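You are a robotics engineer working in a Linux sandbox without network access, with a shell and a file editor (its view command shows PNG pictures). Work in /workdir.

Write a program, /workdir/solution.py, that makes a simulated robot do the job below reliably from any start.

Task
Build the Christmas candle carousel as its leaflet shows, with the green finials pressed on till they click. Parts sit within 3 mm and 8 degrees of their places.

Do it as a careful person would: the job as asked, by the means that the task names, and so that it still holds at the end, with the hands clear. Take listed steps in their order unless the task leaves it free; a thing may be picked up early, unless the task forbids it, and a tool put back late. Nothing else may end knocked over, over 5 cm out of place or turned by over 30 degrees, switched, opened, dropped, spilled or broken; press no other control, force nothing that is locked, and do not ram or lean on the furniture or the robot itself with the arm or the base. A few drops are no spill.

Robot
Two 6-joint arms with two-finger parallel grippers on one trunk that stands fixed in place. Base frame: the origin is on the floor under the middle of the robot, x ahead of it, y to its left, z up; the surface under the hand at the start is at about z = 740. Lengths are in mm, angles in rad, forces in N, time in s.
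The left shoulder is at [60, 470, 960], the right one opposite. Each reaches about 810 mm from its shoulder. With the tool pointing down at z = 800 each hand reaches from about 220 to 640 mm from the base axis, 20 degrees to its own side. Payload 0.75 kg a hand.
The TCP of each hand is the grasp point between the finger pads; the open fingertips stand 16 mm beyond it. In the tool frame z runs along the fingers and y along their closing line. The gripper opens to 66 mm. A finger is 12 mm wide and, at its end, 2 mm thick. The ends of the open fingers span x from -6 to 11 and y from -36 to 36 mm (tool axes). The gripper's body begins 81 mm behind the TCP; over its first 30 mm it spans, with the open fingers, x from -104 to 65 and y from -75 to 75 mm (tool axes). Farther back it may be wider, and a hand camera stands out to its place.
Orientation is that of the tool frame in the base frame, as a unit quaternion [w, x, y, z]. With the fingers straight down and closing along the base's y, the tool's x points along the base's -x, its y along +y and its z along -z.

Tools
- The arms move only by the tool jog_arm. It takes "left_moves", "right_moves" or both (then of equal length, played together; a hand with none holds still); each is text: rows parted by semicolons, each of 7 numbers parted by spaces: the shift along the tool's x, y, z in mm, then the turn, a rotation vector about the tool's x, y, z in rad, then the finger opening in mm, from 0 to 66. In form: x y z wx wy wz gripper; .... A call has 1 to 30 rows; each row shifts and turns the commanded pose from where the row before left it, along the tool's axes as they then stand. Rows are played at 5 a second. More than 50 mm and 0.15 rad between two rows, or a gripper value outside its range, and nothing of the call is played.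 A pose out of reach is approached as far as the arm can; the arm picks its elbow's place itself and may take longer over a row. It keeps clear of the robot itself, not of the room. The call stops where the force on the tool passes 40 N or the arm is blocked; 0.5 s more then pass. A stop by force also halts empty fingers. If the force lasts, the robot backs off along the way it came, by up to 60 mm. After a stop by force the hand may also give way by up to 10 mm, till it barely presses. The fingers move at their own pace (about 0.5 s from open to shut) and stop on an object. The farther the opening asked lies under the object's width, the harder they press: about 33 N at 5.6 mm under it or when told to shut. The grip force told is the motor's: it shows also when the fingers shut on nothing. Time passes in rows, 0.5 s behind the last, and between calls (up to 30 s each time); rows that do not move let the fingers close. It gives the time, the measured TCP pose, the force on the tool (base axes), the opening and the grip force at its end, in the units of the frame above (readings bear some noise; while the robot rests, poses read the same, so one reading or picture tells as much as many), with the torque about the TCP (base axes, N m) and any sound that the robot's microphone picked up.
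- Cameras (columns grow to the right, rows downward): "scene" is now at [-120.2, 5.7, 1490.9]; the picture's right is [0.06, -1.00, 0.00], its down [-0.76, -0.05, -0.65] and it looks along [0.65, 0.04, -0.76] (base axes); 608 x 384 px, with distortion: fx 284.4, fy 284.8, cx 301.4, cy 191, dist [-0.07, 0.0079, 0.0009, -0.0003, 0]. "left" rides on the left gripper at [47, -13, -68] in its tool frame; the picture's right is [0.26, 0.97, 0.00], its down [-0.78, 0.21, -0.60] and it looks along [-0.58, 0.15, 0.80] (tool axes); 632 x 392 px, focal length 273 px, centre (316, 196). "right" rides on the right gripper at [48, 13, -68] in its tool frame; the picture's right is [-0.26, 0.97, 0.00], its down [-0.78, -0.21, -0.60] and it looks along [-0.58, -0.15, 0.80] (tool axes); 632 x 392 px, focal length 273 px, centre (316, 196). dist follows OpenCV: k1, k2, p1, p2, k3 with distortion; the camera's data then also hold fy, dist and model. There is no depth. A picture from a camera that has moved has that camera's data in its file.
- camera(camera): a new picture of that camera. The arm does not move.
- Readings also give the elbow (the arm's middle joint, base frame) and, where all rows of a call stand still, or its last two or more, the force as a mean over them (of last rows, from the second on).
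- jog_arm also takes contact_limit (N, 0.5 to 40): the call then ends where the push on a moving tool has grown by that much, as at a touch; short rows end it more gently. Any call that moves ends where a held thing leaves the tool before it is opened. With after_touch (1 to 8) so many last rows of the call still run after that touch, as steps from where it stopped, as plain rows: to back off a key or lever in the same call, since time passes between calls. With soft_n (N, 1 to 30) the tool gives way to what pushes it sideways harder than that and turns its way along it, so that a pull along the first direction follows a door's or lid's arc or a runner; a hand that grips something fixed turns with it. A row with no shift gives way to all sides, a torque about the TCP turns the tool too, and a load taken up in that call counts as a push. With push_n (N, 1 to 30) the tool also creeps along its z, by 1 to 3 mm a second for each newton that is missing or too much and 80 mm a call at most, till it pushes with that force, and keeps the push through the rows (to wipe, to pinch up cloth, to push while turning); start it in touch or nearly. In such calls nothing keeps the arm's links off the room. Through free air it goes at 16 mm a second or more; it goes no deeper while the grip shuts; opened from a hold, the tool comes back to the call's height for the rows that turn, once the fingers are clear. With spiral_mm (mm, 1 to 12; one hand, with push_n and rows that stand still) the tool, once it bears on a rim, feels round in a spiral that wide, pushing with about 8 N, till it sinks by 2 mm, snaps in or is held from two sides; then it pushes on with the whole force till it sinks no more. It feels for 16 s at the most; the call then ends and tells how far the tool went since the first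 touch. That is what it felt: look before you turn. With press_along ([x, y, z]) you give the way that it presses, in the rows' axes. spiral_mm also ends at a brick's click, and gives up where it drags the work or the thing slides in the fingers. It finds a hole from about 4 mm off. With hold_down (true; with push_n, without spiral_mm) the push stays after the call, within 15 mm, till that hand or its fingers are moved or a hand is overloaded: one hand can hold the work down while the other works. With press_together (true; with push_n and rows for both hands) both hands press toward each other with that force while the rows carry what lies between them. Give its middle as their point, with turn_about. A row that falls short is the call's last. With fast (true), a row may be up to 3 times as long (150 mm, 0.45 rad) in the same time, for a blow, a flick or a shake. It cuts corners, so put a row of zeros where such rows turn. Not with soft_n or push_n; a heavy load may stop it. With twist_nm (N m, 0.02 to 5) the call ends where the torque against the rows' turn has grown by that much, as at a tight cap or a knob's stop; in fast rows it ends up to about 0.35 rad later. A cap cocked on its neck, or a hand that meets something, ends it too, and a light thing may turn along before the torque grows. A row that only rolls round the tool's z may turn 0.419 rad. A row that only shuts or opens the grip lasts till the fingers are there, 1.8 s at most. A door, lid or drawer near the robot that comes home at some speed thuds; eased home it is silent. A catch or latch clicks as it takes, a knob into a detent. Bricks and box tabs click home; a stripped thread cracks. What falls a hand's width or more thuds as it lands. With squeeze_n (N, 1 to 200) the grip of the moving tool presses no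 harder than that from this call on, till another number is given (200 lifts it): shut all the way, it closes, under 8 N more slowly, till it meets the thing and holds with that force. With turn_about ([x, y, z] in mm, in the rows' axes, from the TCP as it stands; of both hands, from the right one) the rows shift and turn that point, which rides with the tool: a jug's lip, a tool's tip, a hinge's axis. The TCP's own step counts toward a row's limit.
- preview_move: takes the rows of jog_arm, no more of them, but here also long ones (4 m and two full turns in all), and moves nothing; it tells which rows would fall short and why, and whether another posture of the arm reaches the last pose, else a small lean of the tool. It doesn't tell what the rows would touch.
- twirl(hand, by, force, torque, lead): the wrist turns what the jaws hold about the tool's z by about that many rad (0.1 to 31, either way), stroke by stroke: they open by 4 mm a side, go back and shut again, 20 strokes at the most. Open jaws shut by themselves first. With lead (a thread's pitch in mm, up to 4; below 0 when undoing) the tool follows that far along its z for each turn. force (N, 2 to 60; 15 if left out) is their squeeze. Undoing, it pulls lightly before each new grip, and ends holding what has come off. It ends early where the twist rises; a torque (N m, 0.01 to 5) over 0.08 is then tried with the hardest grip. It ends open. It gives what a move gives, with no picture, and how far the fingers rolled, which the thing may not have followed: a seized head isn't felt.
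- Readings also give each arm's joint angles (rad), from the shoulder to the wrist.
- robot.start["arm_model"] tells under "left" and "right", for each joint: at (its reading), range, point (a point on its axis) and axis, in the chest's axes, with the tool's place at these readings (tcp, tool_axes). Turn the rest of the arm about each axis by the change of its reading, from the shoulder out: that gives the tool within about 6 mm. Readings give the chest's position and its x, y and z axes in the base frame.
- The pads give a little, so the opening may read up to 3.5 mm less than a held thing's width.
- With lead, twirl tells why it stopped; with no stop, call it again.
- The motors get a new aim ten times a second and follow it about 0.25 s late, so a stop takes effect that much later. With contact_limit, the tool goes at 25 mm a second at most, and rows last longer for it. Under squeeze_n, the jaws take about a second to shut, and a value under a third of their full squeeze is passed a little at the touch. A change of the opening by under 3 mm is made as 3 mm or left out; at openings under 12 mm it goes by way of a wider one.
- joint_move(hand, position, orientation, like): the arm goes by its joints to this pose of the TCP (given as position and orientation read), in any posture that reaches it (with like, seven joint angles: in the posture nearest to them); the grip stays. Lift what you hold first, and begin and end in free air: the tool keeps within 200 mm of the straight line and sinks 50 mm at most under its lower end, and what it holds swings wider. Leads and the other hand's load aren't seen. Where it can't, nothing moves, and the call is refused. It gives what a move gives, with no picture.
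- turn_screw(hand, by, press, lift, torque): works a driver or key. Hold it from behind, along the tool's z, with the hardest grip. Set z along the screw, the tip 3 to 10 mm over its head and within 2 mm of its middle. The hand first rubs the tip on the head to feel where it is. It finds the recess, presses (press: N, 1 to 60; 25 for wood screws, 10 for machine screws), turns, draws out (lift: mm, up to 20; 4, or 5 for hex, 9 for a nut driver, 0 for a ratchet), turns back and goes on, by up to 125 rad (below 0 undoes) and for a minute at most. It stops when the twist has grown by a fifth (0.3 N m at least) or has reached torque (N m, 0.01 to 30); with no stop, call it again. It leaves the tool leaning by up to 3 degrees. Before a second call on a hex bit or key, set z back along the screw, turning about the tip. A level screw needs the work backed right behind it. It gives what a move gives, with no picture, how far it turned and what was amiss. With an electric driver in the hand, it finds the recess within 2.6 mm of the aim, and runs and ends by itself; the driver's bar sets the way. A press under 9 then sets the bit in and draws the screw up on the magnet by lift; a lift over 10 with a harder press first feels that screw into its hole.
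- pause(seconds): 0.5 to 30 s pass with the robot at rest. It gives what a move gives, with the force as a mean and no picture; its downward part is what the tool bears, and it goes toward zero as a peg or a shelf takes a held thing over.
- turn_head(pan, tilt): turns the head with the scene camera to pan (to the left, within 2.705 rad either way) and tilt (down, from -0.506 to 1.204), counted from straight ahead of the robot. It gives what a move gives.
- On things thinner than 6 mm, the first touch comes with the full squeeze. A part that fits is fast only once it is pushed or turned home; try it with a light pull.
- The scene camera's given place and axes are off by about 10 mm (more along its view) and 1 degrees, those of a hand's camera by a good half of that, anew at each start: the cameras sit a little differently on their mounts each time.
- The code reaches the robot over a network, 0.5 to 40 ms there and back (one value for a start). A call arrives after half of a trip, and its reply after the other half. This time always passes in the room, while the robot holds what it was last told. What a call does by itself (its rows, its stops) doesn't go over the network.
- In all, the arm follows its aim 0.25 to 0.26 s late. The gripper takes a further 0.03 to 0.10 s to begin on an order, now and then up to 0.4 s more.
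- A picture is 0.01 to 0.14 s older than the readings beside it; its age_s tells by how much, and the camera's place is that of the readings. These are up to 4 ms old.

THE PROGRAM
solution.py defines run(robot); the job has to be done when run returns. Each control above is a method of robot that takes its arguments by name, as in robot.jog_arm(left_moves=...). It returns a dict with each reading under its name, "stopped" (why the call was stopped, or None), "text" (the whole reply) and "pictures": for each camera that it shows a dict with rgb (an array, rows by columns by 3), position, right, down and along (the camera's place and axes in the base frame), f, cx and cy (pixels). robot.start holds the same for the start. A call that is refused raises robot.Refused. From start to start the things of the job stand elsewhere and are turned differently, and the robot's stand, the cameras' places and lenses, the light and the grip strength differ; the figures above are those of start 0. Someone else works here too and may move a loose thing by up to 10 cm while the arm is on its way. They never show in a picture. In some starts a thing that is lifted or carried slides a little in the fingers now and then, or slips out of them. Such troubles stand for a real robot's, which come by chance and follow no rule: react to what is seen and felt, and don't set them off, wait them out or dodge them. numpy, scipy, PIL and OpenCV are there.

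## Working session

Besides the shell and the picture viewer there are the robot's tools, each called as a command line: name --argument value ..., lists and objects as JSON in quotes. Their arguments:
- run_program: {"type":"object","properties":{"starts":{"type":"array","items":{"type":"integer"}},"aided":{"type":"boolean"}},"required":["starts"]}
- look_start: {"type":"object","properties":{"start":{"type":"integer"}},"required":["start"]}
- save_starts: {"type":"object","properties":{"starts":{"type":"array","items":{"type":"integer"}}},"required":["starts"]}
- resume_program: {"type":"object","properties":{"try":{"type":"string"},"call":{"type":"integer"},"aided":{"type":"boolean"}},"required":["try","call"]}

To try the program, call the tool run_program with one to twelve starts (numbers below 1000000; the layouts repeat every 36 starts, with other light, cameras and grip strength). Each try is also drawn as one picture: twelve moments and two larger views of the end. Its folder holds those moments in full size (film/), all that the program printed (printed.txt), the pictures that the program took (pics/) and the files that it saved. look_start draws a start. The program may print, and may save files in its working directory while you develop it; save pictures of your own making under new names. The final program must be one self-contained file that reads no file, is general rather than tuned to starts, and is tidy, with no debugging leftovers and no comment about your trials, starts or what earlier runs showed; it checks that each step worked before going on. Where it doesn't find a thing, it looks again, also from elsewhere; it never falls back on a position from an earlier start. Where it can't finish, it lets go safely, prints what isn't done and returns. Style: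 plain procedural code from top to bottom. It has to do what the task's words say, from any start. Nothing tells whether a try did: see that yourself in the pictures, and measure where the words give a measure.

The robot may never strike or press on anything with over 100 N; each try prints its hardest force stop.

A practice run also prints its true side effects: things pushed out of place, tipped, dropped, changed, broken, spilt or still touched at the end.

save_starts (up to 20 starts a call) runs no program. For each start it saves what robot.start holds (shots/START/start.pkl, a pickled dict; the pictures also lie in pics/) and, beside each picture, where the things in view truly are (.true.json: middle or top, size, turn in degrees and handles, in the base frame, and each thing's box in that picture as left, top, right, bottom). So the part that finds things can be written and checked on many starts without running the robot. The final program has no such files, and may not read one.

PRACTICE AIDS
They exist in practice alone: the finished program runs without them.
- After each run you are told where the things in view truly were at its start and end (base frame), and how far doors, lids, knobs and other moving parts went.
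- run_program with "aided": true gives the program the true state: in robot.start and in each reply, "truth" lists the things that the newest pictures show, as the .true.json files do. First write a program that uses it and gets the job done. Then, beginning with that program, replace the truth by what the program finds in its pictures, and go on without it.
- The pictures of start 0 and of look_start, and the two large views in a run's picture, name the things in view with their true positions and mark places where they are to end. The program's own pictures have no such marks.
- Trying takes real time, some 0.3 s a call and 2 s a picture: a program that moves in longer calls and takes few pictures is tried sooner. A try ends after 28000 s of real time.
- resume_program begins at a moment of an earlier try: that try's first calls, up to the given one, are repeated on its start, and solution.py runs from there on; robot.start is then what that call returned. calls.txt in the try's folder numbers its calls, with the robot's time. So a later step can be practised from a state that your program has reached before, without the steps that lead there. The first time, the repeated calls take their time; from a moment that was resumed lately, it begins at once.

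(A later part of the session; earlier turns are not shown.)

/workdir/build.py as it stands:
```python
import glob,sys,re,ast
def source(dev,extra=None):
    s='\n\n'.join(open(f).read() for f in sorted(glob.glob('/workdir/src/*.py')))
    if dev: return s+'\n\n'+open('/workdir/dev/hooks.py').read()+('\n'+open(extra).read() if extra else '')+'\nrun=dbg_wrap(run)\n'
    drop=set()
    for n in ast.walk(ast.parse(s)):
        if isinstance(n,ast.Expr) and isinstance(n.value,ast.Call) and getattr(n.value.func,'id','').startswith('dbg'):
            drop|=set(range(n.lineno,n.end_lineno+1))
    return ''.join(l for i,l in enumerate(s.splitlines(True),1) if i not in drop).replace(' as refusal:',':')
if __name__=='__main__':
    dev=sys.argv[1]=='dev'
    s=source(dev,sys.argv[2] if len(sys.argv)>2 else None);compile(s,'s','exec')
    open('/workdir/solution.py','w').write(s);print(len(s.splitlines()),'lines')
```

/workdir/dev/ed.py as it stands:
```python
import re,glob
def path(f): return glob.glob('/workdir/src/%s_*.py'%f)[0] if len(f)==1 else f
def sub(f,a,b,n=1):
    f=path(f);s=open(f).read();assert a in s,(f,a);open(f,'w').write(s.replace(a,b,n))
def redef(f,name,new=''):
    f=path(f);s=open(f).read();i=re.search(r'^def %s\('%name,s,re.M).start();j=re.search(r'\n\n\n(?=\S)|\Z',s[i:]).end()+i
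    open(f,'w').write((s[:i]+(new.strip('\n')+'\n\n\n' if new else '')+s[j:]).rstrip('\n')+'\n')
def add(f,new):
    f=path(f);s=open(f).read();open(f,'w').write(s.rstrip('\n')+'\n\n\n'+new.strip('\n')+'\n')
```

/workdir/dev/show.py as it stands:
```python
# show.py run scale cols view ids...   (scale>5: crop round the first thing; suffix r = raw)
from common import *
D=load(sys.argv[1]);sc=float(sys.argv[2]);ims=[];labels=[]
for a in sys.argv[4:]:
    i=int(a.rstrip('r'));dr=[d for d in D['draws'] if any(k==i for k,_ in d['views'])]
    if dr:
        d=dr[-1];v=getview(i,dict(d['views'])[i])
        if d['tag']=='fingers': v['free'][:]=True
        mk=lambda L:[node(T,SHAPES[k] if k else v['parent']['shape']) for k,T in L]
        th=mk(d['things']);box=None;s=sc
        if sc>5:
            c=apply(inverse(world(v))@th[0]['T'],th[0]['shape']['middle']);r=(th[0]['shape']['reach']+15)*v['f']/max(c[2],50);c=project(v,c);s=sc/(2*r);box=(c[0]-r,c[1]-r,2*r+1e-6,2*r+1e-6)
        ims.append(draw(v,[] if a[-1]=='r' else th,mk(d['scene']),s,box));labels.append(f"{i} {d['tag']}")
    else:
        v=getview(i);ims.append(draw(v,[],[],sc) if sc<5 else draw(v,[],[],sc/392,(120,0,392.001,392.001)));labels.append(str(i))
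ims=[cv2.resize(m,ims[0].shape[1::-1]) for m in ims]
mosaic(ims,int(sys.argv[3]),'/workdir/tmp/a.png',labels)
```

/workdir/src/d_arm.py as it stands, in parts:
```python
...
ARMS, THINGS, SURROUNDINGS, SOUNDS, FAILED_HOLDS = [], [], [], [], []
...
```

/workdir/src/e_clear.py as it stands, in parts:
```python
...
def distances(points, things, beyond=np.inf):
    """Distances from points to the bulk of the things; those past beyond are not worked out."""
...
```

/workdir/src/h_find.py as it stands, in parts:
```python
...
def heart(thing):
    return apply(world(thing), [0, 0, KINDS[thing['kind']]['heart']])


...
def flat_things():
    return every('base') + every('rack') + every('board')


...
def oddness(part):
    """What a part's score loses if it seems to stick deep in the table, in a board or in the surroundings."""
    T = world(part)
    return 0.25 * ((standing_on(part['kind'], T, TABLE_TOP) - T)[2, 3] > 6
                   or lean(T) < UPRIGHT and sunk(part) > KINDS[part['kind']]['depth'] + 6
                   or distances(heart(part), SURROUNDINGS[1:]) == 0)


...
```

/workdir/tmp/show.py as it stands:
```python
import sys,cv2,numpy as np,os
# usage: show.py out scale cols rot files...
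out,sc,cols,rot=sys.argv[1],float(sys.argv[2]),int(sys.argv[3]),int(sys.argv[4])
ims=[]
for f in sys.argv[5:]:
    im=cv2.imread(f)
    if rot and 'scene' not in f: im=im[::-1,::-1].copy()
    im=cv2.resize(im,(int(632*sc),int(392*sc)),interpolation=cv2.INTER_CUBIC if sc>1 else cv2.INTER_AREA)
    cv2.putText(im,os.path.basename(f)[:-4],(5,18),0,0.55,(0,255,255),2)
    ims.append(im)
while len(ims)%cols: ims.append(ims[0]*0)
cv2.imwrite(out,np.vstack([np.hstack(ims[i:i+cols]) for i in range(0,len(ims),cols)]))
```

```bash
cd /workdir && grep "examine" runs/0{25,26,27,28,29,30,31,33}_*/log.txt | sed 's/np.float64//g;s/  */ /g;s/\[ /[/g;s/ \]/]/g;s/.log.txt:/ /;s/runs.//' | awk '{print $5, $10, $1, $2, $6,$7,$8,$9}' | sort -k1,1 -k2,2n > /tmp/ex.txt; awk '{n[$1]++} END{for(k in n) print k,n[k]}' /tmp/ex.txt; awk '$2>0 && $2<0.62' /tmp/ex.txt
```

```text
rotor 75
finial 514
cross 99
pillar 36
025_start103 1
1209, 3
platform 118
025_start106 1
025_start107 1
candle 169
singer 310
candle 0.25 025_start103 [c808 [478.92 281.63 790.07] 1.35
candle 0.29 025_start107 [c748 [459.11 326.58 790.15] 2.94
candle 0.32 025_start102 [c943 [475.87 236.81 791.57] 2.27
candle 0.37 025_start102 [c950 [446.9 94.22 752.44] 87.52
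candle 0.42 025_start104 [c1060 [514.22 113.09 744.06] 91.88
candle 0.43 025_start102 [c956 [623.69 66.53 752.07] 89.30
candle 0.44 029_start199 [c1838 [198.92 -482.66 759.12] 92.67
candle 0.44 029_start199 [c1863 [184.38 -470.15 760.12] 92.16
candle 0.44 029_start199 [c2175 [182.81 -471.09 768.13] 89.24
candle 0.45 025_start109 [c824 [478.22 275.62 783.16] 0.45
candle 0.45 029_start199 [c2338 [219.3 330.46 765.35] 0.58
candle 0.47 030_start220 [c1031 [763.6 122.73 741.69] 100.06
candle 0.48 025_start104 [c1044 [513.79 132.28 761.39] 88.99
candle 0.48 025_start104 [c817 [531.22 131.92 759.81] 89.59
candle 0.48 025_start109 [c830 [478.05 385.07 782.16] 0.15
candle 0.49 025_start102 [c1036 [627.89 -110.33 740.73] 90.10
candle 0.50 025_start102 [c1053 [632.68 -98.63 746.47] 86.89
candle 0.50 025_start102 [c1070 [632.47 -94.84 746.24] 87.32
candle 0.51 025_start102 [c1019 [627.9 -107.56 740.78] 90.15
candle 0.53 025_start104 [c1068 [340.46 -4.6 741.49] 97.93
candle 0.54 029_start199 [c1916 [523.39 180.31 781.06] 9.62
candle 0.55 025_start102 [c1087 [626.87 -60.61 741.06] 90.45
candle 0.55 029_start199 [c2315 [220.39 341.94 764.96] 0.47
candle 0.56 025_start100 [c1133 [483.05 37.08 796.63] 0.22
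candle 0.56 029_start199 [c2494 [495.71 126.35 780.45] 2.09
candle 0.56 030_start220 [c1381 [748.35 123.61 738.73] 104.37
candle 0.56 030_start220 [c1404 [764.69 127.58 742.56] 98.01
candle 0.58 029_start199 [c2290 [247.82 318.91 763.38] 0.31
candle 0.58 030_start220 [c1312 [771.76 128.33 743.97] 86.68
candle 0.58 030_start220 [c1335 [759.57 124.79 738.96] 99.26
candle 0.59 030_start220 [c1082 [759.92 124.54 738.94] 100.10
candle 0.60 025_start106 [c845 [535.95 228.71 781.93] 0.26
candle 0.60 030_start220 [c1358 [742.88 124.44 739.05] 98.36
candle 0.61 025_start104 [c1095 [347.59 -26.58 740.39] 96.93
cross 0.37 026_start116 [c498 [416.81 -199.9 768.15] 1.94
cross 0.47 028_start137 [c524 [430.47 -240.2 766.89] 0.30
cross 0.47 028_start138 [c573 [359.66 -278.47 768.02] 0.26
finial 0.30 025_start110 [c721 [495.86 166.32 752.53] 138.45
finial 0.39 033_start248 [c874 [392.87 30.69 747.83] 90.59
finial 0.41 033_start248 [c827 [394.01 35.04 747.79] 99.43
finial 0.42 027_start127 [c452 [433.5 99.9 766.35] 96.82
finial 0.44 029_start199 [c150 [549.14 312.21 752.56] 53.05
finial 0.44 029_start199 [c928 [552.83 313.74 755.73] 51.14
finial 0.46 033_start248 [c144 [397.05 45.06 744.89] 100.64
finial 0.48 033_start248 [c850 [393.86 30.18 747.24] 96.22
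finial 0.50 033_start248 [c797 [398.37 48.32 746.98] 94.75
finial 0.55 025_start103 [c425 [334.49 236. 745.8] 97.11
finial 0.58 030_start271 [c468 [600.31 189.96 749.27] 0.33
finial 0.61 025_start110 [c728 [502.1 173.27 748.07] 96.85
finial 0.61 028_start142 [c516 [533.05 377. 748.85] 0.68
pillar 0.35 025_start108 [c506 [531.23 428.48 759.61] 95.26
pillar 0.53 029_start199 [c827 [481.34 297.02 741.2] 95.28
platform 0.40 028_start163 [c719 [563.73 -165.04 798.26] 38.68
singer 0.53 029_start202 [c225 [398.89 379.68 773.08] 1.33
```

```bash
cd /workdir/dev && export OMP_NUM_THREADS=1 && grep offsets ../runs/033_start248/log.txt; python3 show.py 33_248 240 4 37 38 215 216 37r 38r 215r 216r
```

```text
[c52 v13] offsets left 12 1.18 [ 0.   -4.47 -4.86 17.89 -1.6  -6.61] [489.65  13.14 740.  ]
[c95 v26] offsets right 12 2.05 [ 11.18  -1.39   5.84 -24.96 -37.45  20.39] [488.56  10.74 740.  ]
```

View /workdir/tmp/a.png

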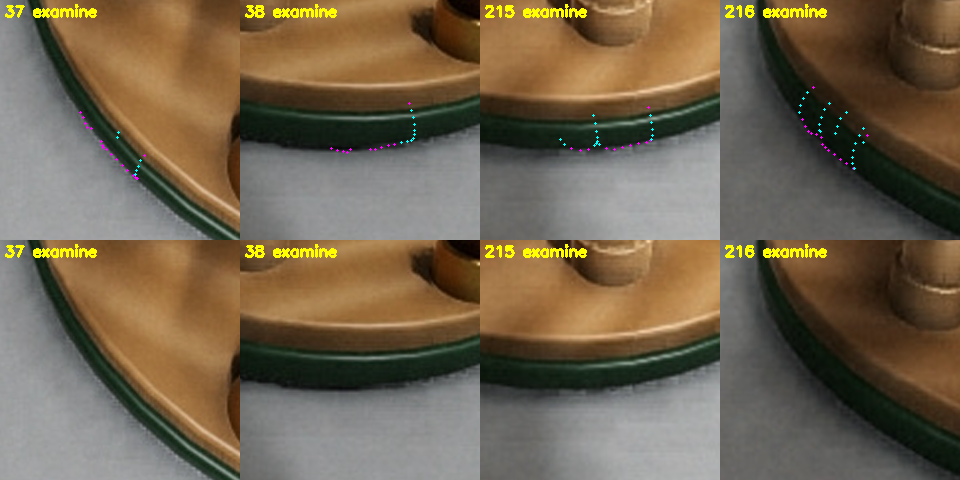

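```bash
cd /workdir/dev && export OMP_NUM_THREADS=1 && python3 - <<'E'
from ed import *
sub('h',"or distances(heart(part), SURROUNDINGS[1:]) == 0)","or distances(heart(part), SURROUNDINGS[1:] + flat_things()) == 0)")
sub('h',"stick deep in the table, in a board or in the surroundings","stick deep in the table, a board, the base or the surroundings")
E
cd ..; sed -n 40,91p src/e_clear.py; python3 build.py dev; timeout 560 python3 dev/mock.py 21_16 fast | tail -3; ./lg 0_16 | grep "mount\|TROUBLE"
```

```text
    tool = tool_at(arm, q)
    hand = apply(tool, local[:, :3]) + np.multiply.outer(width, sides / 2)[..., None] * tool[..., None, :3, 1]
    forearm = apply(links(arm, q + arm['offsets'])[1], grid([0], [0], [0, 70, 130, 190, 245]))
    return np.concatenate([hand, forearm], -2), np.r_[local[:, 3], [42] * 5], np.r_[doubt, [3] * 5]


def distances(points, things, beyond=np.inf):
    """Distances from points to the bulk of the things; those past beyond are not worked out."""
    flat = points.reshape(-1, 3).astype(np.float32)
    nearest = np.broadcast_to(beyond, points.shape[:-1]).astype(np.float32).ravel()
    squares = (flat ** 2).sum(1)
    for thing in things:
        T, shape = world(thing).astype(np.float32), thing['shape']
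        middle = apply(T, shape['middle']).astype(np.float32)
        near = np.nonzero(squares - flat @ (2 * middle) + middle @ middle < (nearest + float(shape['reach'])) ** 2)[0]
        if len(near):
            px, py, pz = T[:3, :3].T @ (flat[near] - T[:3, 3]).T
            least = nearest[near]
            for x, y, half_x, half_y, radius, bottom, top in shape['bulk'].tolist():
                dx, dy = np.maximum(np.abs(px - x) - half_x, 0), np.maximum(np.abs(py - y) - half_y, 0)
                out, up = np.sqrt(dx * dx + dy * dy) - radius, np.maximum(bottom - pz, pz - top)
                least = np.minimum(least, np.sqrt(np.maximum(out, 0) ** 2 + np.maximum(up, 0) ** 2))
            nearest[near] = least
    return nearest.reshape(points.shape[:-1])


def room(arm, q, width, things, load=None, enough=8.0, sway=0.0):
    """The least gap between the arm at q and the things, in mm at the fingertips; other parts need more, and so does
    an arm that sways."""
    middles, radii, doubt = arm_balls(arm, q, width, load)
    doubt = doubt + sway
    return ((distances(middles, things, radii + enough * doubt) - radii) / doubt).min(-1)


HAND_BULK = make_shape(bulk=[(PAD_X, 0, 8, 40, 4, -10, 16), (0, 0, 20, 55, 6, -70, -10), (0, 0, 25, 70, 6, -100, -70),
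                             (-17, 0, 82, 22, 6, -138, -62), (0, 0, 0, 0, 45, -245, -100)])
FOREARM_BULK = make_shape(bulk=[(0, 0, 0, 0, 48, -45, 345)])


def arm_bulk(arm, q=None):
    q = arm['q'] if q is None else q
    return [node(tool_at(arm, q), HAND_BULK), node(links(arm, q)[1], FOREARM_BULK)]


def resting(*but):
    """The things that are in no hand, but for those given."""
    left_out = [arm['held'] for arm in ARMS] + list(but)
    return [thing for thing in THINGS if not among(thing, left_out)]


def obstacles(*but):
    return resting(*but) + SURROUNDINGS
2290 lines
[c826 v239] END calls 826 robot s 939.20 real 216.53 cpu 216.20
```

run_program --starts '[242,222,223,224,225,226,227,228,230,232,233,234]'

```text
start 242: the program ran to its end; ended at 1374 s after 1073 calls; force stops 0; side effects: none; picture: runs/034_start242/film.png
truly, at the start (base frame, mm): turned pillar middle [486.0, 336.0, 811.0], turned -90.0 degrees; carousel candle middle [432.0, 336.0, 782.0], turned -90.0 degrees; turned pillar middle [486.0, 282.0, 811.0], turned -90.0 degrees; carousel candle middle [432.0, 282.0, 782.0], turned -90.0 degrees; turned pillar middle [486.0, 228.0, 811.0], turned -90.0 degrees; carousel candle middle [432.0, 228.0, 782.0], turned -90.0 degrees; turned pillar middle [486.0, 174.0, 811.0], turned -90.0 degrees; carousel candle middle [432.0, 174.0, 782.0], turned -90.0 degrees; carol singer middle [360.0, 116.0, 749.0], turned 165.0 degrees; carol singer middle [391.0, 328.0, 783.0], turned 55.0 degrees; carol singer middle [363.0, 178.0, 783.0], turned 145.0 degrees; carousel platform middle [494.0, -210.0, 831.0], turned -91.0 degrees; red top cross middle [324.0, -227.0, 769.0], turned -91.0 degrees; wooden rotor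 middle [458.0, -347.0, 776.0], turned -91.0 degrees; green finial middle [265.0, 353.0, 748.0], turned 126.0 degrees; green finial middle [460.0, 132.0, 748.0], turned -127.0 degrees
truly, at the end (base frame, mm): turned pillar middle [341.0, 4.0, 826.0], turned -137.0 degrees; carousel candle middle [371.0, 60.0, 796.0], turned -92.0 degrees; turned pillar middle [434.0, 51.0, 826.0], turned -152.0 degrees; carousel candle middle [331.0, -59.0, 796.0], turned 2.0 degrees; turned pillar middle [388.0, -89.0, 826.0], turned -123.0 degrees; carousel candle middle [491.0, 20.0, 796.0], turned -31.0 degrees; turned pillar middle [480.0, -43.0, 826.0], turned 103.0 degrees; carousel candle middle [451.0, -99.0, 796.0], turned 62.0 degrees; carol singer middle [396.0, 8.0, 805.0], turned -147.0 degrees; carol singer middle [395.0, -45.0, 805.0], turned 0.0 degrees; carol singer middle [442.0, -20.0, 805.0], turned -37.0 degrees; carousel platform middle [411.0, -19.0, 846.0], turned -32.0 degrees; red top cross middle [411.0, -19.0, 884.0], turned -153.0 degrees; wooden rotor middle [411.0, -19.0, 933.0], turned -16.0 degrees; green finial middle [341.0, 4.0, 894.0], turned 103.0 degrees; green finial middle [480.0, -43.0, 894.0], turned 138.0 degrees
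[c1073 v295] END calls 1073 robot s 1373.50 real 2307.13 cpu 259.01

start 222: the program ran to its end; ended at 1315 s after 1025 calls; force stops 1, the hardest at 40 N; side effects: none; picture: runs/034_start222/film.png
truly, at the start (base frame, mm): turned pillar middle [514.0, 422.0, 811.0], turned -98.0 degrees; carousel candle middle [461.0, 429.0, 782.0], turned -98.0 degrees; turned pillar middle [507.0, 368.0, 811.0], turned -98.0 degrees; carousel candle middle [454.0, 376.0, 782.0], turned -98.0 degrees; turned pillar middle [500.0, 315.0, 811.0], turned -98.0 degrees; carousel candle middle [446.0, 322.0, 782.0], turned -98.0 degrees; turned pillar middle [493.0, 261.0, 811.0], turned -98.0 degrees; carousel candle middle [439.0, 269.0, 782.0], turned -98.0 degrees; carol singer middle [365.0, 538.0, 749.0], turned 119.0 degrees; carol singer middle [549.0, 404.0, 765.0], turned -141.0 degrees; carol singer middle [329.0, 395.0, 783.0], turned -32.0 degrees; carousel platform middle [537.0, -100.0, 831.0], turned -85.0 degrees; red top cross middle [338.0, -164.0, 769.0], turned 145.0 degrees; wooden rotor middle [571.0, -302.0, 776.0], turned 57.0 degrees; green finial middle [337.0, 502.0, 748.0], turned 88.0 degrees; green finial middle [408.0, 263.0, 766.0], turned -121.0 degrees
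truly, at the end (base frame, mm): turned pillar middle [380.0, 133.0, 826.0], turned -141.0 degrees; carousel candle middle [410.0, 190.0, 796.0], turned 170.0 degrees; turned pillar middle [473.0, 181.0, 826.0], turned -145.0 degrees; carousel candle middle [371.0, 70.0, 796.0], turned -86.0 degrees; turned pillar middle [428.0, 40.0, 826.0], turned -112.0 degrees; carousel candle middle [529.0, 151.0, 796.0], turned 95.0 degrees; turned pillar middle [521.0, 88.0, 826.0], turned -78.0 degrees; carousel candle middle [491.0, 31.0, 796.0], turned -18.0 degrees; carol singer middle [424.0, 127.0, 805.0], turned -6.0 degrees; carol singer middle [478.0, 126.0, 805.0], turned -93.0 degrees; carol singer middle [449.0, 80.0, 805.0], turned 150.0 degrees; carousel platform middle [450.0, 111.0, 846.0], turned -2.0 degrees; red top cross middle [451.0, 110.0, 884.0], turned -153.0 degrees; wooden rotor middle [450.0, 111.0, 933.0], turned 148.0 degrees; green finial middle [380.0, 133.0, 894.0], turned -62.0 degrees; green finial middle [428.0, 40.0, 894.0], turned -169.0 degrees
[c1025 v270] END calls 1025 robot s 1315.30 real 2260.53 cpu 281.71

start 223: the program ran to its end; ended at 1357 s after 1057 calls; force stops 0; side effects: none; picture: runs/034_start223/film.png
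truly, at the start (base frame, mm): turned pillar middle [570.0, 277.0, 811.0], turned -98.0 degrees; carousel candle middle [517.0, 284.0, 782.0], turned -98.0 degrees; turned pillar middle [563.0, 223.0, 811.0], turned -98.0 degrees; carousel candle middle [509.0, 231.0, 782.0], turned -98.0 degrees; turned pillar middle [555.0, 170.0, 811.0], turned -98.0 degrees; carousel candle middle [502.0, 177.0, 782.0], turned -98.0 degrees; turned pillar middle [548.0, 116.0, 811.0], turned -98.0 degrees; carousel candle middle [494.0, 124.0, 782.0], turned -98.0 degrees; carol singer middle [343.0, 211.0, 749.0], turned -96.0 degrees; carol singer middle [452.0, 211.0, 783.0], turned -98.0 degrees; carol singer middle [424.0, 75.0, 749.0], turned -17.0 degrees; carousel platform middle [541.0, -246.0, 831.0], turned -84.0 degrees; red top cross middle [373.0, -283.0, 769.0], turned -84.0 degrees; wooden rotor middle [515.0, -443.0, 777.0], turned 169.0 degrees; green finial middle [472.0, 313.0, 766.0], turned -56.0 degrees; green finial middle [417.0, 278.0, 766.0], turned 69.0 degrees
truly, at the end (base frame, mm): turned pillar middle [437.0, 1.0, 827.0], turned -123.0 degrees; carousel candle middle [381.0, -30.0, 796.0], turned -147.0 degrees; turned pillar middle [391.0, -92.0, 826.0], turned -159.0 degrees; turned pillar middle [530.0, -46.0, 826.0], turned 162.0 degrees; carousel candle middle [421.0, -148.0, 796.0], turned -41.0 degrees; turned pillar middle [484.0, -139.0, 827.0], turned -131.0 degrees; carousel candle middle [540.0, -109.0, 796.0], turned 28.0 degrees; carol singer middle [444.0, -43.0, 805.0], turned -30.0 degrees; carol singer middle [491.0, -67.0, 805.0], turned 156.0 degrees; carol singer middle [446.0, -97.0, 805.0], turned 165.0 degrees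; carousel platform middle [460.0, -69.0, 846.0], turned -27.0 degrees; red top cross middle [461.0, -69.0, 884.0], turned -27.0 degrees; wooden rotor middle [461.0, -69.0, 933.0], turned -147.0 degrees; green finial middle [484.0, -139.0, 894.0], turned 127.0 degrees; green finial middle [391.0, -92.0, 894.0], turned 170.0 degrees; green finial middle [437.0, 1.0, 894.0], turned 152.0 degrees
[c1057 v286] END calls 1057 robot s 1357.30 real 2278.16 cpu 261.78

start 224: the program ran to its end; ended at 1272 s after 1033 calls; force stops 0; side effects: none; picture: runs/034_start224/film.png
truly, at the start (base frame, mm): turned pillar middle [586.0, 336.0, 811.0], turned -90.0 degrees; carousel candle middle [532.0, 336.0, 782.0], turned -90.0 degrees; turned pillar middle [586.0, 282.0, 811.0], turned -90.0 degrees; carousel candle middle [532.0, 282.0, 782.0], turned -90.0 degrees; turned pillar middle [586.0, 228.0, 811.0], turned -90.0 degrees; carousel candle middle [532.0, 228.0, 782.0], turned -90.0 degrees; turned pillar middle [586.0, 174.0, 811.0], turned -90.0 degrees; carousel candle middle [532.0, 174.0, 782.0], turned -90.0 degrees; carol singer middle [475.0, 281.0, 783.0], turned 140.0 degrees; carol singer middle [455.0, 166.0, 783.0], turned -63.0 degrees; carol singer middle [463.0, 240.0, 783.0], turned 117.0 degrees; carousel platform middle [595.0, -191.0, 831.0], turned -88.0 degrees; red top cross middle [397.0, -242.0, 769.0], turned -91.0 degrees; wooden rotor middle [565.0, -330.0, 776.0], turned -88.0 degrees; green finial middle [464.0, 430.0, 748.0], turned 134.0 degrees; green finial middle [500.0, 384.0, 748.0], turned 89.0 degrees
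truly, at the end (base frame, mm): turned pillar middle [430.0, 35.0, 826.0], turned -126.0 degrees; carousel candle middle [461.0, 91.0, 796.0], turned -95.0 degrees; turned pillar middle [524.0, 79.0, 826.0], turned -147.0 degrees; carousel candle middle [418.0, -28.0, 796.0], turned -95.0 degrees; turned pillar middle [474.0, -59.0, 826.0], turned -120.0 degrees; carousel candle middle [579.0, 48.0, 796.0], turned 135.0 degrees; turned pillar middle [568.0, -15.0, 826.0], turned 156.0 degrees; carousel candle middle [537.0, -70.0, 796.0], turned 3.0 degrees; carol singer middle [473.0, 29.0, 805.0], turned 53.0 degrees; carol singer middle [496.0, -20.0, 805.0], turned -87.0 degrees; carol singer middle [527.0, 23.0, 805.0], turned 6.0 degrees; carousel platform middle [499.0, 11.0, 846.0], turned -126.0 degrees; red top cross middle [499.0, 10.0, 884.0], turned 25.0 degrees; wooden rotor middle [498.0, 10.0, 933.0], turned -21.0 degrees; green finial middle [524.0, 79.0, 894.0], turned 82.0 degrees; green finial middle [430.0, 35.0, 894.0], turned -2.0 degrees
[c1033 v287] END calls 1033 robot s 1271.90 real 2174.05 cpu 237.59

start 225: the program ran to its end; ended at 1395 s after 1038 calls; force stops 0; side effects: none; picture: runs/034_start225/film.png
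truly, at the start (base frame, mm): turned pillar middle [447.0, 436.0, 811.0], turned -86.0 degrees; carousel candle middle [393.0, 433.0, 782.0], turned -86.0 degrees; turned pillar middle [450.0, 382.0, 811.0], turned -86.0 degrees; carousel candle middle [396.0, 379.0, 782.0], turned -86.0 degrees; turned pillar middle [454.0, 329.0, 811.0], turned -86.0 degrees; carousel candle middle [400.0, 325.0, 782.0], turned -86.0 degrees; turned pillar middle [457.0, 275.0, 811.0], turned -86.0 degrees; carousel candle middle [404.0, 271.0, 782.0], turned -86.0 degrees; carol singer middle [341.0, 402.0, 783.0], turned -86.0 degrees; carol singer middle [483.0, 455.0, 765.0], turned 50.0 degrees; carol singer middle [290.0, 381.0, 783.0], turned -143.0 degrees; carousel platform middle [487.0, -98.0, 831.0], turned -89.0 degrees; red top cross middle [317.0, -122.0, 769.0], turned -89.0 degrees; wooden rotor middle [496.0, -273.0, 776.0], turned 73.0 degrees; green finial middle [301.0, 514.0, 748.0], turned 154.0 degrees; green finial middle [342.0, 255.0, 766.0], turned 157.0 degrees
truly, at the end (base frame, mm): turned pillar middle [329.0, 126.0, 826.0], turned -123.0 degrees; carousel candle middle [358.0, 183.0, 796.0], turned 170.0 degrees; turned pillar middle [421.0, 174.0, 826.0], turned -155.0 degrees; carousel candle middle [321.0, 63.0, 796.0], turned 4.0 degrees; turned pillar middle [377.0, 34.0, 826.0], turned -109.0 degrees; carousel candle middle [479.0, 146.0, 796.0], turned -145.0 degrees; turned pillar middle [470.0, 82.0, 826.0], turned 129.0 degrees; carousel candle middle [440.0, 26.0, 796.0], turned -23.0 degrees; carol singer middle [383.0, 78.0, 805.0], turned -95.0 degrees; carol singer middle [385.0, 131.0, 805.0], turned 169.0 degrees; carol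 singer middle [431.0, 103.0, 805.0], turned -10.0 degrees; carousel platform middle [400.0, 104.0, 846.0], turned -31.0 degrees; red top cross middle [399.0, 104.0, 884.0], turned -63.0 degrees; wooden rotor middle [400.0, 104.0, 933.0], turned -152.0 degrees; green finial middle [421.0, 174.0, 894.0], turned 22.0 degrees; green finial middle [329.0, 126.0, 894.0], turned 125.0 degrees
[c1038 v278] END calls 1038 robot s 1395.20 real 2312.89 cpu 256.08

start 226: the program ran to its end; ended at 1609 s after 1260 calls; force stops 1, the hardest at 40 N; side effects: none; picture: runs/034_start226/film.png
truly, at the start (base frame, mm): turned pillar middle [586.0, 336.0, 811.0], turned -90.0 degrees; carousel candle middle [532.0, 336.0, 782.0], turned -90.0 degrees; turned pillar middle [586.0, 282.0, 811.0], turned -90.0 degrees; carousel candle middle [532.0, 282.0, 782.0], turned -90.0 degrees; turned pillar middle [586.0, 228.0, 811.0], turned -90.0 degrees; carousel candle middle [532.0, 228.0, 782.0], turned -90.0 degrees; turned pillar middle [586.0, 174.0, 811.0], turned -90.0 degrees; carousel candle middle [532.0, 174.0, 782.0], turned -90.0 degrees; carol singer middle [626.0, 303.0, 765.0], turned -133.0 degrees; carol singer middle [456.0, 197.0, 783.0], turned -80.0 degrees; carol singer middle [454.0, 116.0, 749.0], turned 0.0 degrees; carousel platform middle [586.0, -213.0, 831.0], turned -93.0 degrees; red top cross middle [415.0, -224.0, 769.0], turned -93.0 degrees; wooden rotor middle [543.0, -349.0, 776.0], turned -93.0 degrees; green finial middle [436.0, 391.0, 748.0], turned 152.0 degrees; green finial middle [478.0, 269.0, 766.0], turned -86.0 degrees
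truly, at the end (base frame, mm): turned pillar middle [439.0, 7.0, 826.0], turned -129.0 degrees; carousel candle middle [467.0, 64.0, 796.0], turned -92.0 degrees; turned pillar middle [530.0, 56.0, 826.0], turned -152.0 degrees; carousel candle middle [431.0, -56.0, 796.0], turned -2.0 degrees; turned pillar middle [488.0, -85.0, 826.0], turned -155.0 degrees; carousel candle middle [587.0, 28.0, 796.0], turned 141.0 degrees; turned pillar middle [580.0, -36.0, 826.0], turned 173.0 degrees; carousel candle middle [551.0, -93.0, 796.0], turned -32.0 degrees; carol singer middle [494.0, 13.0, 805.0], turned -155.0 degrees; carol singer middle [540.0, -15.0, 805.0], turned 127.0 degrees; carol singer middle [493.0, -40.0, 805.0], turned 126.0 degrees; carousel platform middle [509.0, -14.0, 846.0], turned -32.0 degrees; red top cross middle [509.0, -14.0, 884.0], turned 28.0 degrees; wooden rotor middle [509.0, -14.0, 933.0], turned -17.0 degrees; green finial middle [530.0, 56.0, 894.0], turned 88.0 degrees; green finial middle [439.0, 7.0, 894.0], turned -169.0 degrees
[c1260 v361] END calls 1260 robot s 1609.20 real 2578.73 cpu 295.01

start 227: the program ran to its end; ended at 1222 s after 957 calls; force stops 0; side effects: none; picture: runs/034_start227/film.png
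truly, at the start (base frame, mm): turned pillar middle [558.0, 332.0, 811.0], turned -92.0 degrees; carousel candle middle [504.0, 334.0, 782.0], turned -92.0 degrees; turned pillar middle [556.0, 278.0, 811.0], turned -92.0 degrees; carousel candle middle [502.0, 280.0, 782.0], turned -92.0 degrees; turned pillar middle [554.0, 224.0, 811.0], turned -92.0 degrees; carousel candle middle [500.0, 226.0, 782.0], turned -92.0 degrees; turned pillar middle [552.0, 171.0, 811.0], turned -92.0 degrees; carousel candle middle [498.0, 173.0, 782.0], turned -92.0 degrees; carol singer middle [449.0, 309.0, 783.0], turned -92.0 degrees; carol singer middle [392.0, 122.0, 749.0], turned -6.0 degrees; carol singer middle [464.0, 162.0, 783.0], turned -28.0 degrees; carousel platform middle [547.0, -214.0, 831.0], turned -84.0 degrees; red top cross middle [341.0, -262.0, 769.0], turned 89.0 degrees; wooden rotor middle [526.0, -355.0, 776.0], turned -84.0 degrees; green finial middle [350.0, 411.0, 748.0], turned 177.0 degrees; green finial middle [410.0, 271.0, 766.0], turned 54.0 degrees
truly, at the end (base frame, mm): turned pillar middle [383.0, 23.0, 826.0], turned -130.0 degrees; carousel candle middle [412.0, 79.0, 796.0], turned -88.0 degrees; turned pillar middle [475.0, 71.0, 826.0], turned -157.0 degrees; carousel candle middle [374.0, -40.0, 796.0], turned -92.0 degrees; turned pillar middle [431.0, -69.0, 826.0], turned -114.0 degrees; carousel candle middle [532.0, 41.0, 796.0], turned 130.0 degrees; turned pillar middle [523.0, -21.0, 826.0], turned 145.0 degrees; carousel candle middle [494.0, -78.0, 796.0], turned -2.0 degrees; carol singer middle [435.0, -24.0, 805.0], turned -142.0 degrees; carol singer middle [440.0, 30.0, 805.0], turned 41.0 degrees; carol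 singer middle [484.0, -1.0, 805.0], turned -167.0 degrees; carousel platform middle [453.0, 1.0, 846.0], turned -35.0 degrees; red top cross middle [453.0, 1.0, 884.0], turned 28.0 degrees; wooden rotor middle [453.0, 1.0, 933.0], turned -20.0 degrees; green finial middle [475.0, 71.0, 894.0], turned 80.0 degrees; green finial middle [431.0, -69.0, 894.0], turned -164.0 degrees
[c957 v276] END calls 957 robot s 1221.80 real 2122.20 cpu 248.75

start 228: the program ran to its end; ended at 7 s after 5 calls; force stops 2, the hardest at 61 N; side effects: none; picture: runs/034_start228/film.png
truly, at the start (base frame, mm): turned pillar middle [486.0, 436.0, 811.0], turned -90.0 degrees; carousel candle middle [432.0, 436.0, 782.0], turned -90.0 degrees; turned pillar middle [486.0, 382.0, 811.0], turned -90.0 degrees; carousel candle middle [432.0, 382.0, 782.0], turned -90.0 degrees; turned pillar middle [486.0, 328.0, 811.0], turned -90.0 degrees; carousel candle middle [432.0, 328.0, 782.0], turned -90.0 degrees; turned pillar middle [486.0, 274.0, 811.0], turned -90.0 degrees; carousel candle middle [432.0, 274.0, 782.0], turned -90.0 degrees; carol singer middle [261.0, 370.0, 749.0], turned 71.0 degrees; carol singer middle [358.0, 348.0, 783.0], turned 12.0 degrees; carol singer middle [404.0, 506.0, 749.0], turned -176.0 degrees; carousel platform middle [493.0, -104.0, 831.0], turned -80.0 degrees; red top cross middle [328.0, -152.0, 769.0], turned -80.0 degrees; wooden rotor middle [465.0, -312.0, 776.0], turned -28.0 degrees; green finial middle [336.0, 479.0, 748.0], turned 102.0 degrees; green finial middle [386.0, 420.0, 766.0], turned 101.0 degrees
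truly, at the end (base frame, mm): turned pillar middle [486.0, 436.0, 811.0], turned -90.0 degrees; carousel candle middle [432.0, 436.0, 782.0], turned -90.0 degrees; turned pillar middle [486.0, 382.0, 811.0], turned -90.0 degrees; carousel candle middle [432.0, 382.0, 782.0], turned -90.0 degrees; turned pillar middle [486.0, 328.0, 811.0], turned -90.0 degrees; carousel candle middle [432.0, 328.0, 782.0], turned -90.0 degrees; turned pillar middle [486.0, 274.0, 811.0], turned -90.0 degrees; carousel candle middle [432.0, 274.0, 782.0], turned -90.0 degrees; carol singer middle [261.0, 370.0, 749.0], turned 71.0 degrees; carol singer middle [358.0, 348.0, 783.0], turned 12.0 degrees; carol singer middle [404.0, 506.0, 749.0], turned -176.0 degrees; carousel platform middle [493.0, -104.0, 831.0], turned -80.0 degrees; red top cross middle [328.0, -152.0, 769.0], turned -80.0 degrees; wooden rotor middle [465.0, -312.0, 776.0], turned -28.0 degrees; green finial middle [336.0, 479.0, 748.0], turned 102.0 degrees; green finial middle [386.0, 420.0, 766.0], turned 101.0 degrees
Stopped because the right arm was stopped on its way.
Not done: platform, 0 of 1 in place.
Not done: singer, 0 of 3 in place.
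Not done: pillar, 0 of 4 in place.
Not done: cross, 0 of 1 in place.
Not done: finial, 0 of 4 in place.
Not done: candle, 0 of 4 in place.
Not done: rotor, 0 of 1 in place.
[c5 v-1] END calls 5 robot s 6.90 real 5.47 cpu 0.58

start 230: the program ran to its end; ended at 1357 s after 1044 calls; force stops 0; side effects: none; picture: runs/034_start230/film.png
truly, at the start (base frame, mm): turned pillar middle [486.0, 336.0, 811.0], turned -90.0 degrees; carousel candle middle [432.0, 336.0, 782.0], turned -90.0 degrees; turned pillar middle [486.0, 282.0, 811.0], turned -90.0 degrees; carousel candle middle [432.0, 282.0, 782.0], turned -90.0 degrees; turned pillar middle [486.0, 228.0, 811.0], turned -90.0 degrees; carousel candle middle [432.0, 228.0, 782.0], turned -90.0 degrees; turned pillar middle [486.0, 174.0, 811.0], turned -90.0 degrees; carousel candle middle [432.0, 174.0, 782.0], turned -90.0 degrees; carol singer middle [391.0, 116.0, 759.0], turned 40.0 degrees; carol singer middle [400.0, 237.0, 783.0], turned -3.0 degrees; carol singer middle [371.0, 300.0, 783.0], turned 167.0 degrees; carousel platform middle [492.0, -213.0, 831.0], turned -81.0 degrees; red top cross middle [294.0, -254.0, 769.0], turned 22.0 degrees; wooden rotor middle [423.0, -419.0, 776.0], turned -81.0 degrees; green finial middle [372.0, 373.0, 748.0], turned 87.0 degrees; green finial middle [342.0, 250.0, 766.0], turned 35.0 degrees
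truly, at the end (base frame, mm): turned pillar middle [342.0, 3.0, 826.0], turned -136.0 degrees; carousel candle middle [370.0, 61.0, 796.0], turned -92.0 degrees; turned pillar middle [434.0, 52.0, 826.0], turned -156.0 degrees; carousel candle middle [334.0, -60.0, 796.0], turned -10.0 degrees; turned pillar middle [390.0, -88.0, 826.0], turned -119.0 degrees; carousel candle middle [491.0, 24.0, 796.0], turned 97.0 degrees; turned pillar middle [483.0, -40.0, 826.0], turned 101.0 degrees; carousel candle middle [454.0, -96.0, 796.0], turned 75.0 degrees; carol singer middle [394.0, 8.0, 805.0], turned 112.0 degrees; carol singer middle [443.0, -16.0, 805.0], turned -131.0 degrees; carol singer middle [398.0, -46.0, 805.0], turned 112.0 degrees; carousel platform middle [412.0, -18.0, 846.0], turned -26.0 degrees; red top cross middle [412.0, -18.0, 884.0], turned -62.0 degrees; wooden rotor middle [412.0, -18.0, 933.0], turned 34.0 degrees; green finial middle [342.0, 3.0, 894.0], turned -122.0 degrees; green finial middle [390.0, -88.0, 894.0], turned 168.0 degrees
[c1044 v282] END calls 1044 robot s 1356.80 real 2260.03 cpu 274.15

start 232: the program ran to its end; ended at 1325 s after 1040 calls; force stops 0; side effects: none; picture: runs/034_start232/film.png
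truly, at the start (base frame, mm): turned pillar middle [586.0, 386.0, 811.0], turned -90.0 degrees; carousel candle middle [532.0, 386.0, 782.0], turned -90.0 degrees; turned pillar middle [586.0, 332.0, 811.0], turned -90.0 degrees; carousel candle middle [532.0, 332.0, 782.0], turned -90.0 degrees; turned pillar middle [586.0, 278.0, 811.0], turned -90.0 degrees; carousel candle middle [532.0, 278.0, 782.0], turned -90.0 degrees; turned pillar middle [586.0, 224.0, 811.0], turned -90.0 degrees; carousel candle middle [532.0, 224.0, 782.0], turned -90.0 degrees; carol singer middle [431.0, 249.0, 783.0], turned 3.0 degrees; carol singer middle [478.0, 305.0, 783.0], turned -90.0 degrees; carol singer middle [444.0, 293.0, 783.0], turned -173.0 degrees; carousel platform middle [575.0, -159.0, 831.0], turned -87.0 degrees; red top cross middle [371.0, -199.0, 769.0], turned -110.0 degrees; wooden rotor middle [574.0, -313.0, 776.0], turned 180.0 degrees; green finial middle [351.0, 371.0, 748.0], turned 127.0 degrees; green finial middle [401.0, 220.0, 766.0], turned 74.0 degrees
truly, at the end (base frame, mm): turned pillar middle [429.0, 77.0, 826.0], turned -125.0 degrees; carousel candle middle [459.0, 133.0, 796.0], turned -101.0 degrees; turned pillar middle [522.0, 123.0, 826.0], turned -149.0 degrees; carousel candle middle [418.0, 14.0, 796.0], turned -88.0 degrees; turned pillar middle [475.0, -16.0, 826.0], turned -107.0 degrees; carousel candle middle [579.0, 93.0, 796.0], turned 138.0 degrees; turned pillar middle [568.0, 30.0, 826.0], turned 144.0 degrees; carousel candle middle [538.0, -26.0, 796.0], turned -18.0 degrees; carol singer middle [497.0, 22.0, 805.0], turned -25.0 degrees; carol singer middle [473.0, 70.0, 805.0], turned -167.0 degrees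; carol singer middle [526.0, 68.0, 805.0], turned 40.0 degrees; carousel platform middle [498.0, 53.0, 846.0], turned -3.0 degrees; red top cross middle [498.0, 54.0, 884.0], turned 27.0 degrees; wooden rotor middle [498.0, 54.0, 933.0], turned -78.0 degrees; green finial middle [475.0, -16.0, 894.0], turned 174.0 degrees; green finial middle [568.0, 30.0, 894.0], turned 67.0 degrees
[c1040 v275] END calls 1040 robot s 1325.30 real 2207.63 cpu 247.07

start 233: the program ran to its end; ended at 1366 s after 1061 calls; force stops 0; side effects: none; picture: runs/034_start233/film.png
truly, at the start (base frame, mm): turned pillar middle [486.0, 336.0, 811.0], turned -90.0 degrees; carousel candle middle [432.0, 336.0, 782.0], turned -90.0 degrees; turned pillar middle [486.0, 282.0, 811.0], turned -90.0 degrees; carousel candle middle [432.0, 282.0, 782.0], turned -90.0 degrees; turned pillar middle [486.0, 228.0, 811.0], turned -90.0 degrees; carousel candle middle [432.0, 228.0, 782.0], turned -90.0 degrees; turned pillar middle [486.0, 174.0, 811.0], turned -90.0 degrees; carousel candle middle [432.0, 174.0, 782.0], turned -90.0 degrees; carol singer middle [388.0, 276.0, 783.0], turned 58.0 degrees; carol singer middle [265.0, 163.0, 749.0], turned -98.0 degrees; carol singer middle [379.0, 219.0, 783.0], turned -157.0 degrees; carousel platform middle [482.0, -198.0, 831.0], turned -85.0 degrees; red top cross middle [315.0, -234.0, 769.0], turned -85.0 degrees; wooden rotor middle [473.0, -382.0, 777.0], turned 6.0 degrees; green finial middle [296.0, 404.0, 748.0], turned 86.0 degrees; green finial middle [411.0, 119.0, 754.0], turned -109.0 degrees
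truly, at the end (base frame, mm): turned pillar middle [340.0, 4.0, 826.0], turned -107.0 degrees; carousel candle middle [370.0, 61.0, 796.0], turned -101.0 degrees; turned pillar middle [433.0, 52.0, 826.0], turned -155.0 degrees; carousel candle middle [331.0, -59.0, 796.0], turned -10.0 degrees; turned pillar middle [388.0, -88.0, 826.0], turned -152.0 degrees; carousel candle middle [490.0, 22.0, 796.0], turned 95.0 degrees; carousel candle middle [451.0, -97.0, 796.0], turned 57.0 degrees; carol singer middle [393.0, -44.0, 805.0], turned 12.0 degrees; carol singer middle [397.0, 10.0, 805.0], turned -14.0 degrees; carol singer middle [441.0, -20.0, 805.0], turned 10.0 degrees; carousel platform middle [410.0, -18.0, 846.0], turned -34.0 degrees; red top cross middle [410.0, -18.0, 884.0], turned -153.0 degrees; wooden rotor middle [410.0, -18.0, 933.0], turned 71.0 degrees; green finial middle [433.0, 52.0, 894.0], turned 42.0 degrees; green finial middle [340.0, 4.0, 894.0], turned -2.0 degrees; green finial middle [480.0, -41.0, 894.0], turned 116.0 degrees
[c1061 v290] END calls 1061 robot s 1365.80 real 2206.67 cpu 263.09

start 234: the program ran to its end; ended at 1405 s after 1096 calls; force stops 0; side effects: none; picture: runs/034_start234/film.png
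truly, at the start (base frame, mm): turned pillar middle [587.0, 427.0, 811.0], turned -96.0 degrees; carousel candle middle [534.0, 433.0, 782.0], turned -96.0 degrees; turned pillar middle [582.0, 373.0, 811.0], turned -96.0 degrees; carousel candle middle [528.0, 379.0, 782.0], turned -96.0 degrees; turned pillar middle [577.0, 320.0, 811.0], turned -96.0 degrees; carousel candle middle [523.0, 325.0, 782.0], turned -96.0 degrees; turned pillar middle [571.0, 266.0, 811.0], turned -96.0 degrees; carousel candle middle [517.0, 271.0, 782.0], turned -96.0 degrees; carol singer middle [403.0, 317.0, 783.0], turned 82.0 degrees; carol singer middle [492.0, 502.0, 749.0], turned -171.0 degrees; carol singer middle [445.0, 305.0, 783.0], turned -50.0 degrees; carousel platform middle [581.0, -114.0, 831.0], turned -84.0 degrees; red top cross middle [384.0, -137.0, 769.0], turned 13.0 degrees; wooden rotor middle [560.0, -255.0, 776.0], turned -84.0 degrees; green finial middle [353.0, 474.0, 748.0], turned 93.0 degrees; green finial middle [475.0, 364.0, 766.0], turned 42.0 degrees
truly, at the end (base frame, mm): turned pillar middle [431.0, 135.0, 826.0], turned -136.0 degrees; carousel candle middle [463.0, 191.0, 796.0], turned -154.0 degrees; turned pillar middle [526.0, 180.0, 826.0], turned -143.0 degrees; carousel candle middle [420.0, 72.0, 796.0], turned -56.0 degrees; turned pillar middle [477.0, 41.0, 826.0], turned -108.0 degrees; carousel candle middle [582.0, 149.0, 796.0], turned 118.0 degrees; turned pillar middle [570.0, 87.0, 826.0], turned 121.0 degrees; carousel candle middle [540.0, 31.0, 796.0], turned 2.0 degrees; carol singer middle [530.0, 123.0, 805.0], turned -104.0 degrees; carol singer middle [477.0, 129.0, 805.0], turned 24.0 degrees; carol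 singer middle [498.0, 80.0, 805.0], turned -116.0 degrees; carousel platform middle [501.0, 111.0, 846.0], turned -6.0 degrees; red top cross middle [501.0, 111.0, 884.0], turned 26.0 degrees; wooden rotor middle [501.0, 111.0, 933.0], turned -37.0 degrees; green finial middle [526.0, 180.0, 894.0], turned 86.0 degrees; green finial middle [477.0, 41.0, 894.0], turned 175.0 degrees
[c1096 v297] END calls 1096 robot s 1405.40 real 2300.94 cpu 256.63
```

```bash
cd /workdir && ./chk 034
```

```text
222:[c349 v92] TROUBLE the pillar is not where it was
226:[c750 v224] TROUBLE the finial does not go in
228:[c3 v-1] JM STOPPED stopped (right hand): the force on the tool passed its limit at 61 N (the readings are from after the stop
228:[c3 v-1] TROUBLE in survey the right arm was stopped on its way
228:[c4 v-1] JM STOPPED stopped (right hand): the force on the tool passed its limit at 40 N (the readings are from after the stop
230:[c671 v180] rescue finial [479. 407. 748.] [ inf 2.6 inf 2.32 2.54 2.55 inf]
230:[c742 v196] rescue finial [366. 373. 749.] [ inf 1.64 2.93 inf 1.43 1.85 inf]
232:[c725 v191] rescue finial [382. 346. 747.] [1.69 inf 1.53 inf 1.31 4.77 1.32]
234:[c748 v201] rescue finial [611. 294. 748.] [1.99 inf 1.78 1.99 inf inf 1.78]
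222:4 223:4 224:4 225:4 226:4 227:4 228:0 230:4 232:4 233:4 234:4 242:4 
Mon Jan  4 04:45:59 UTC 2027
```

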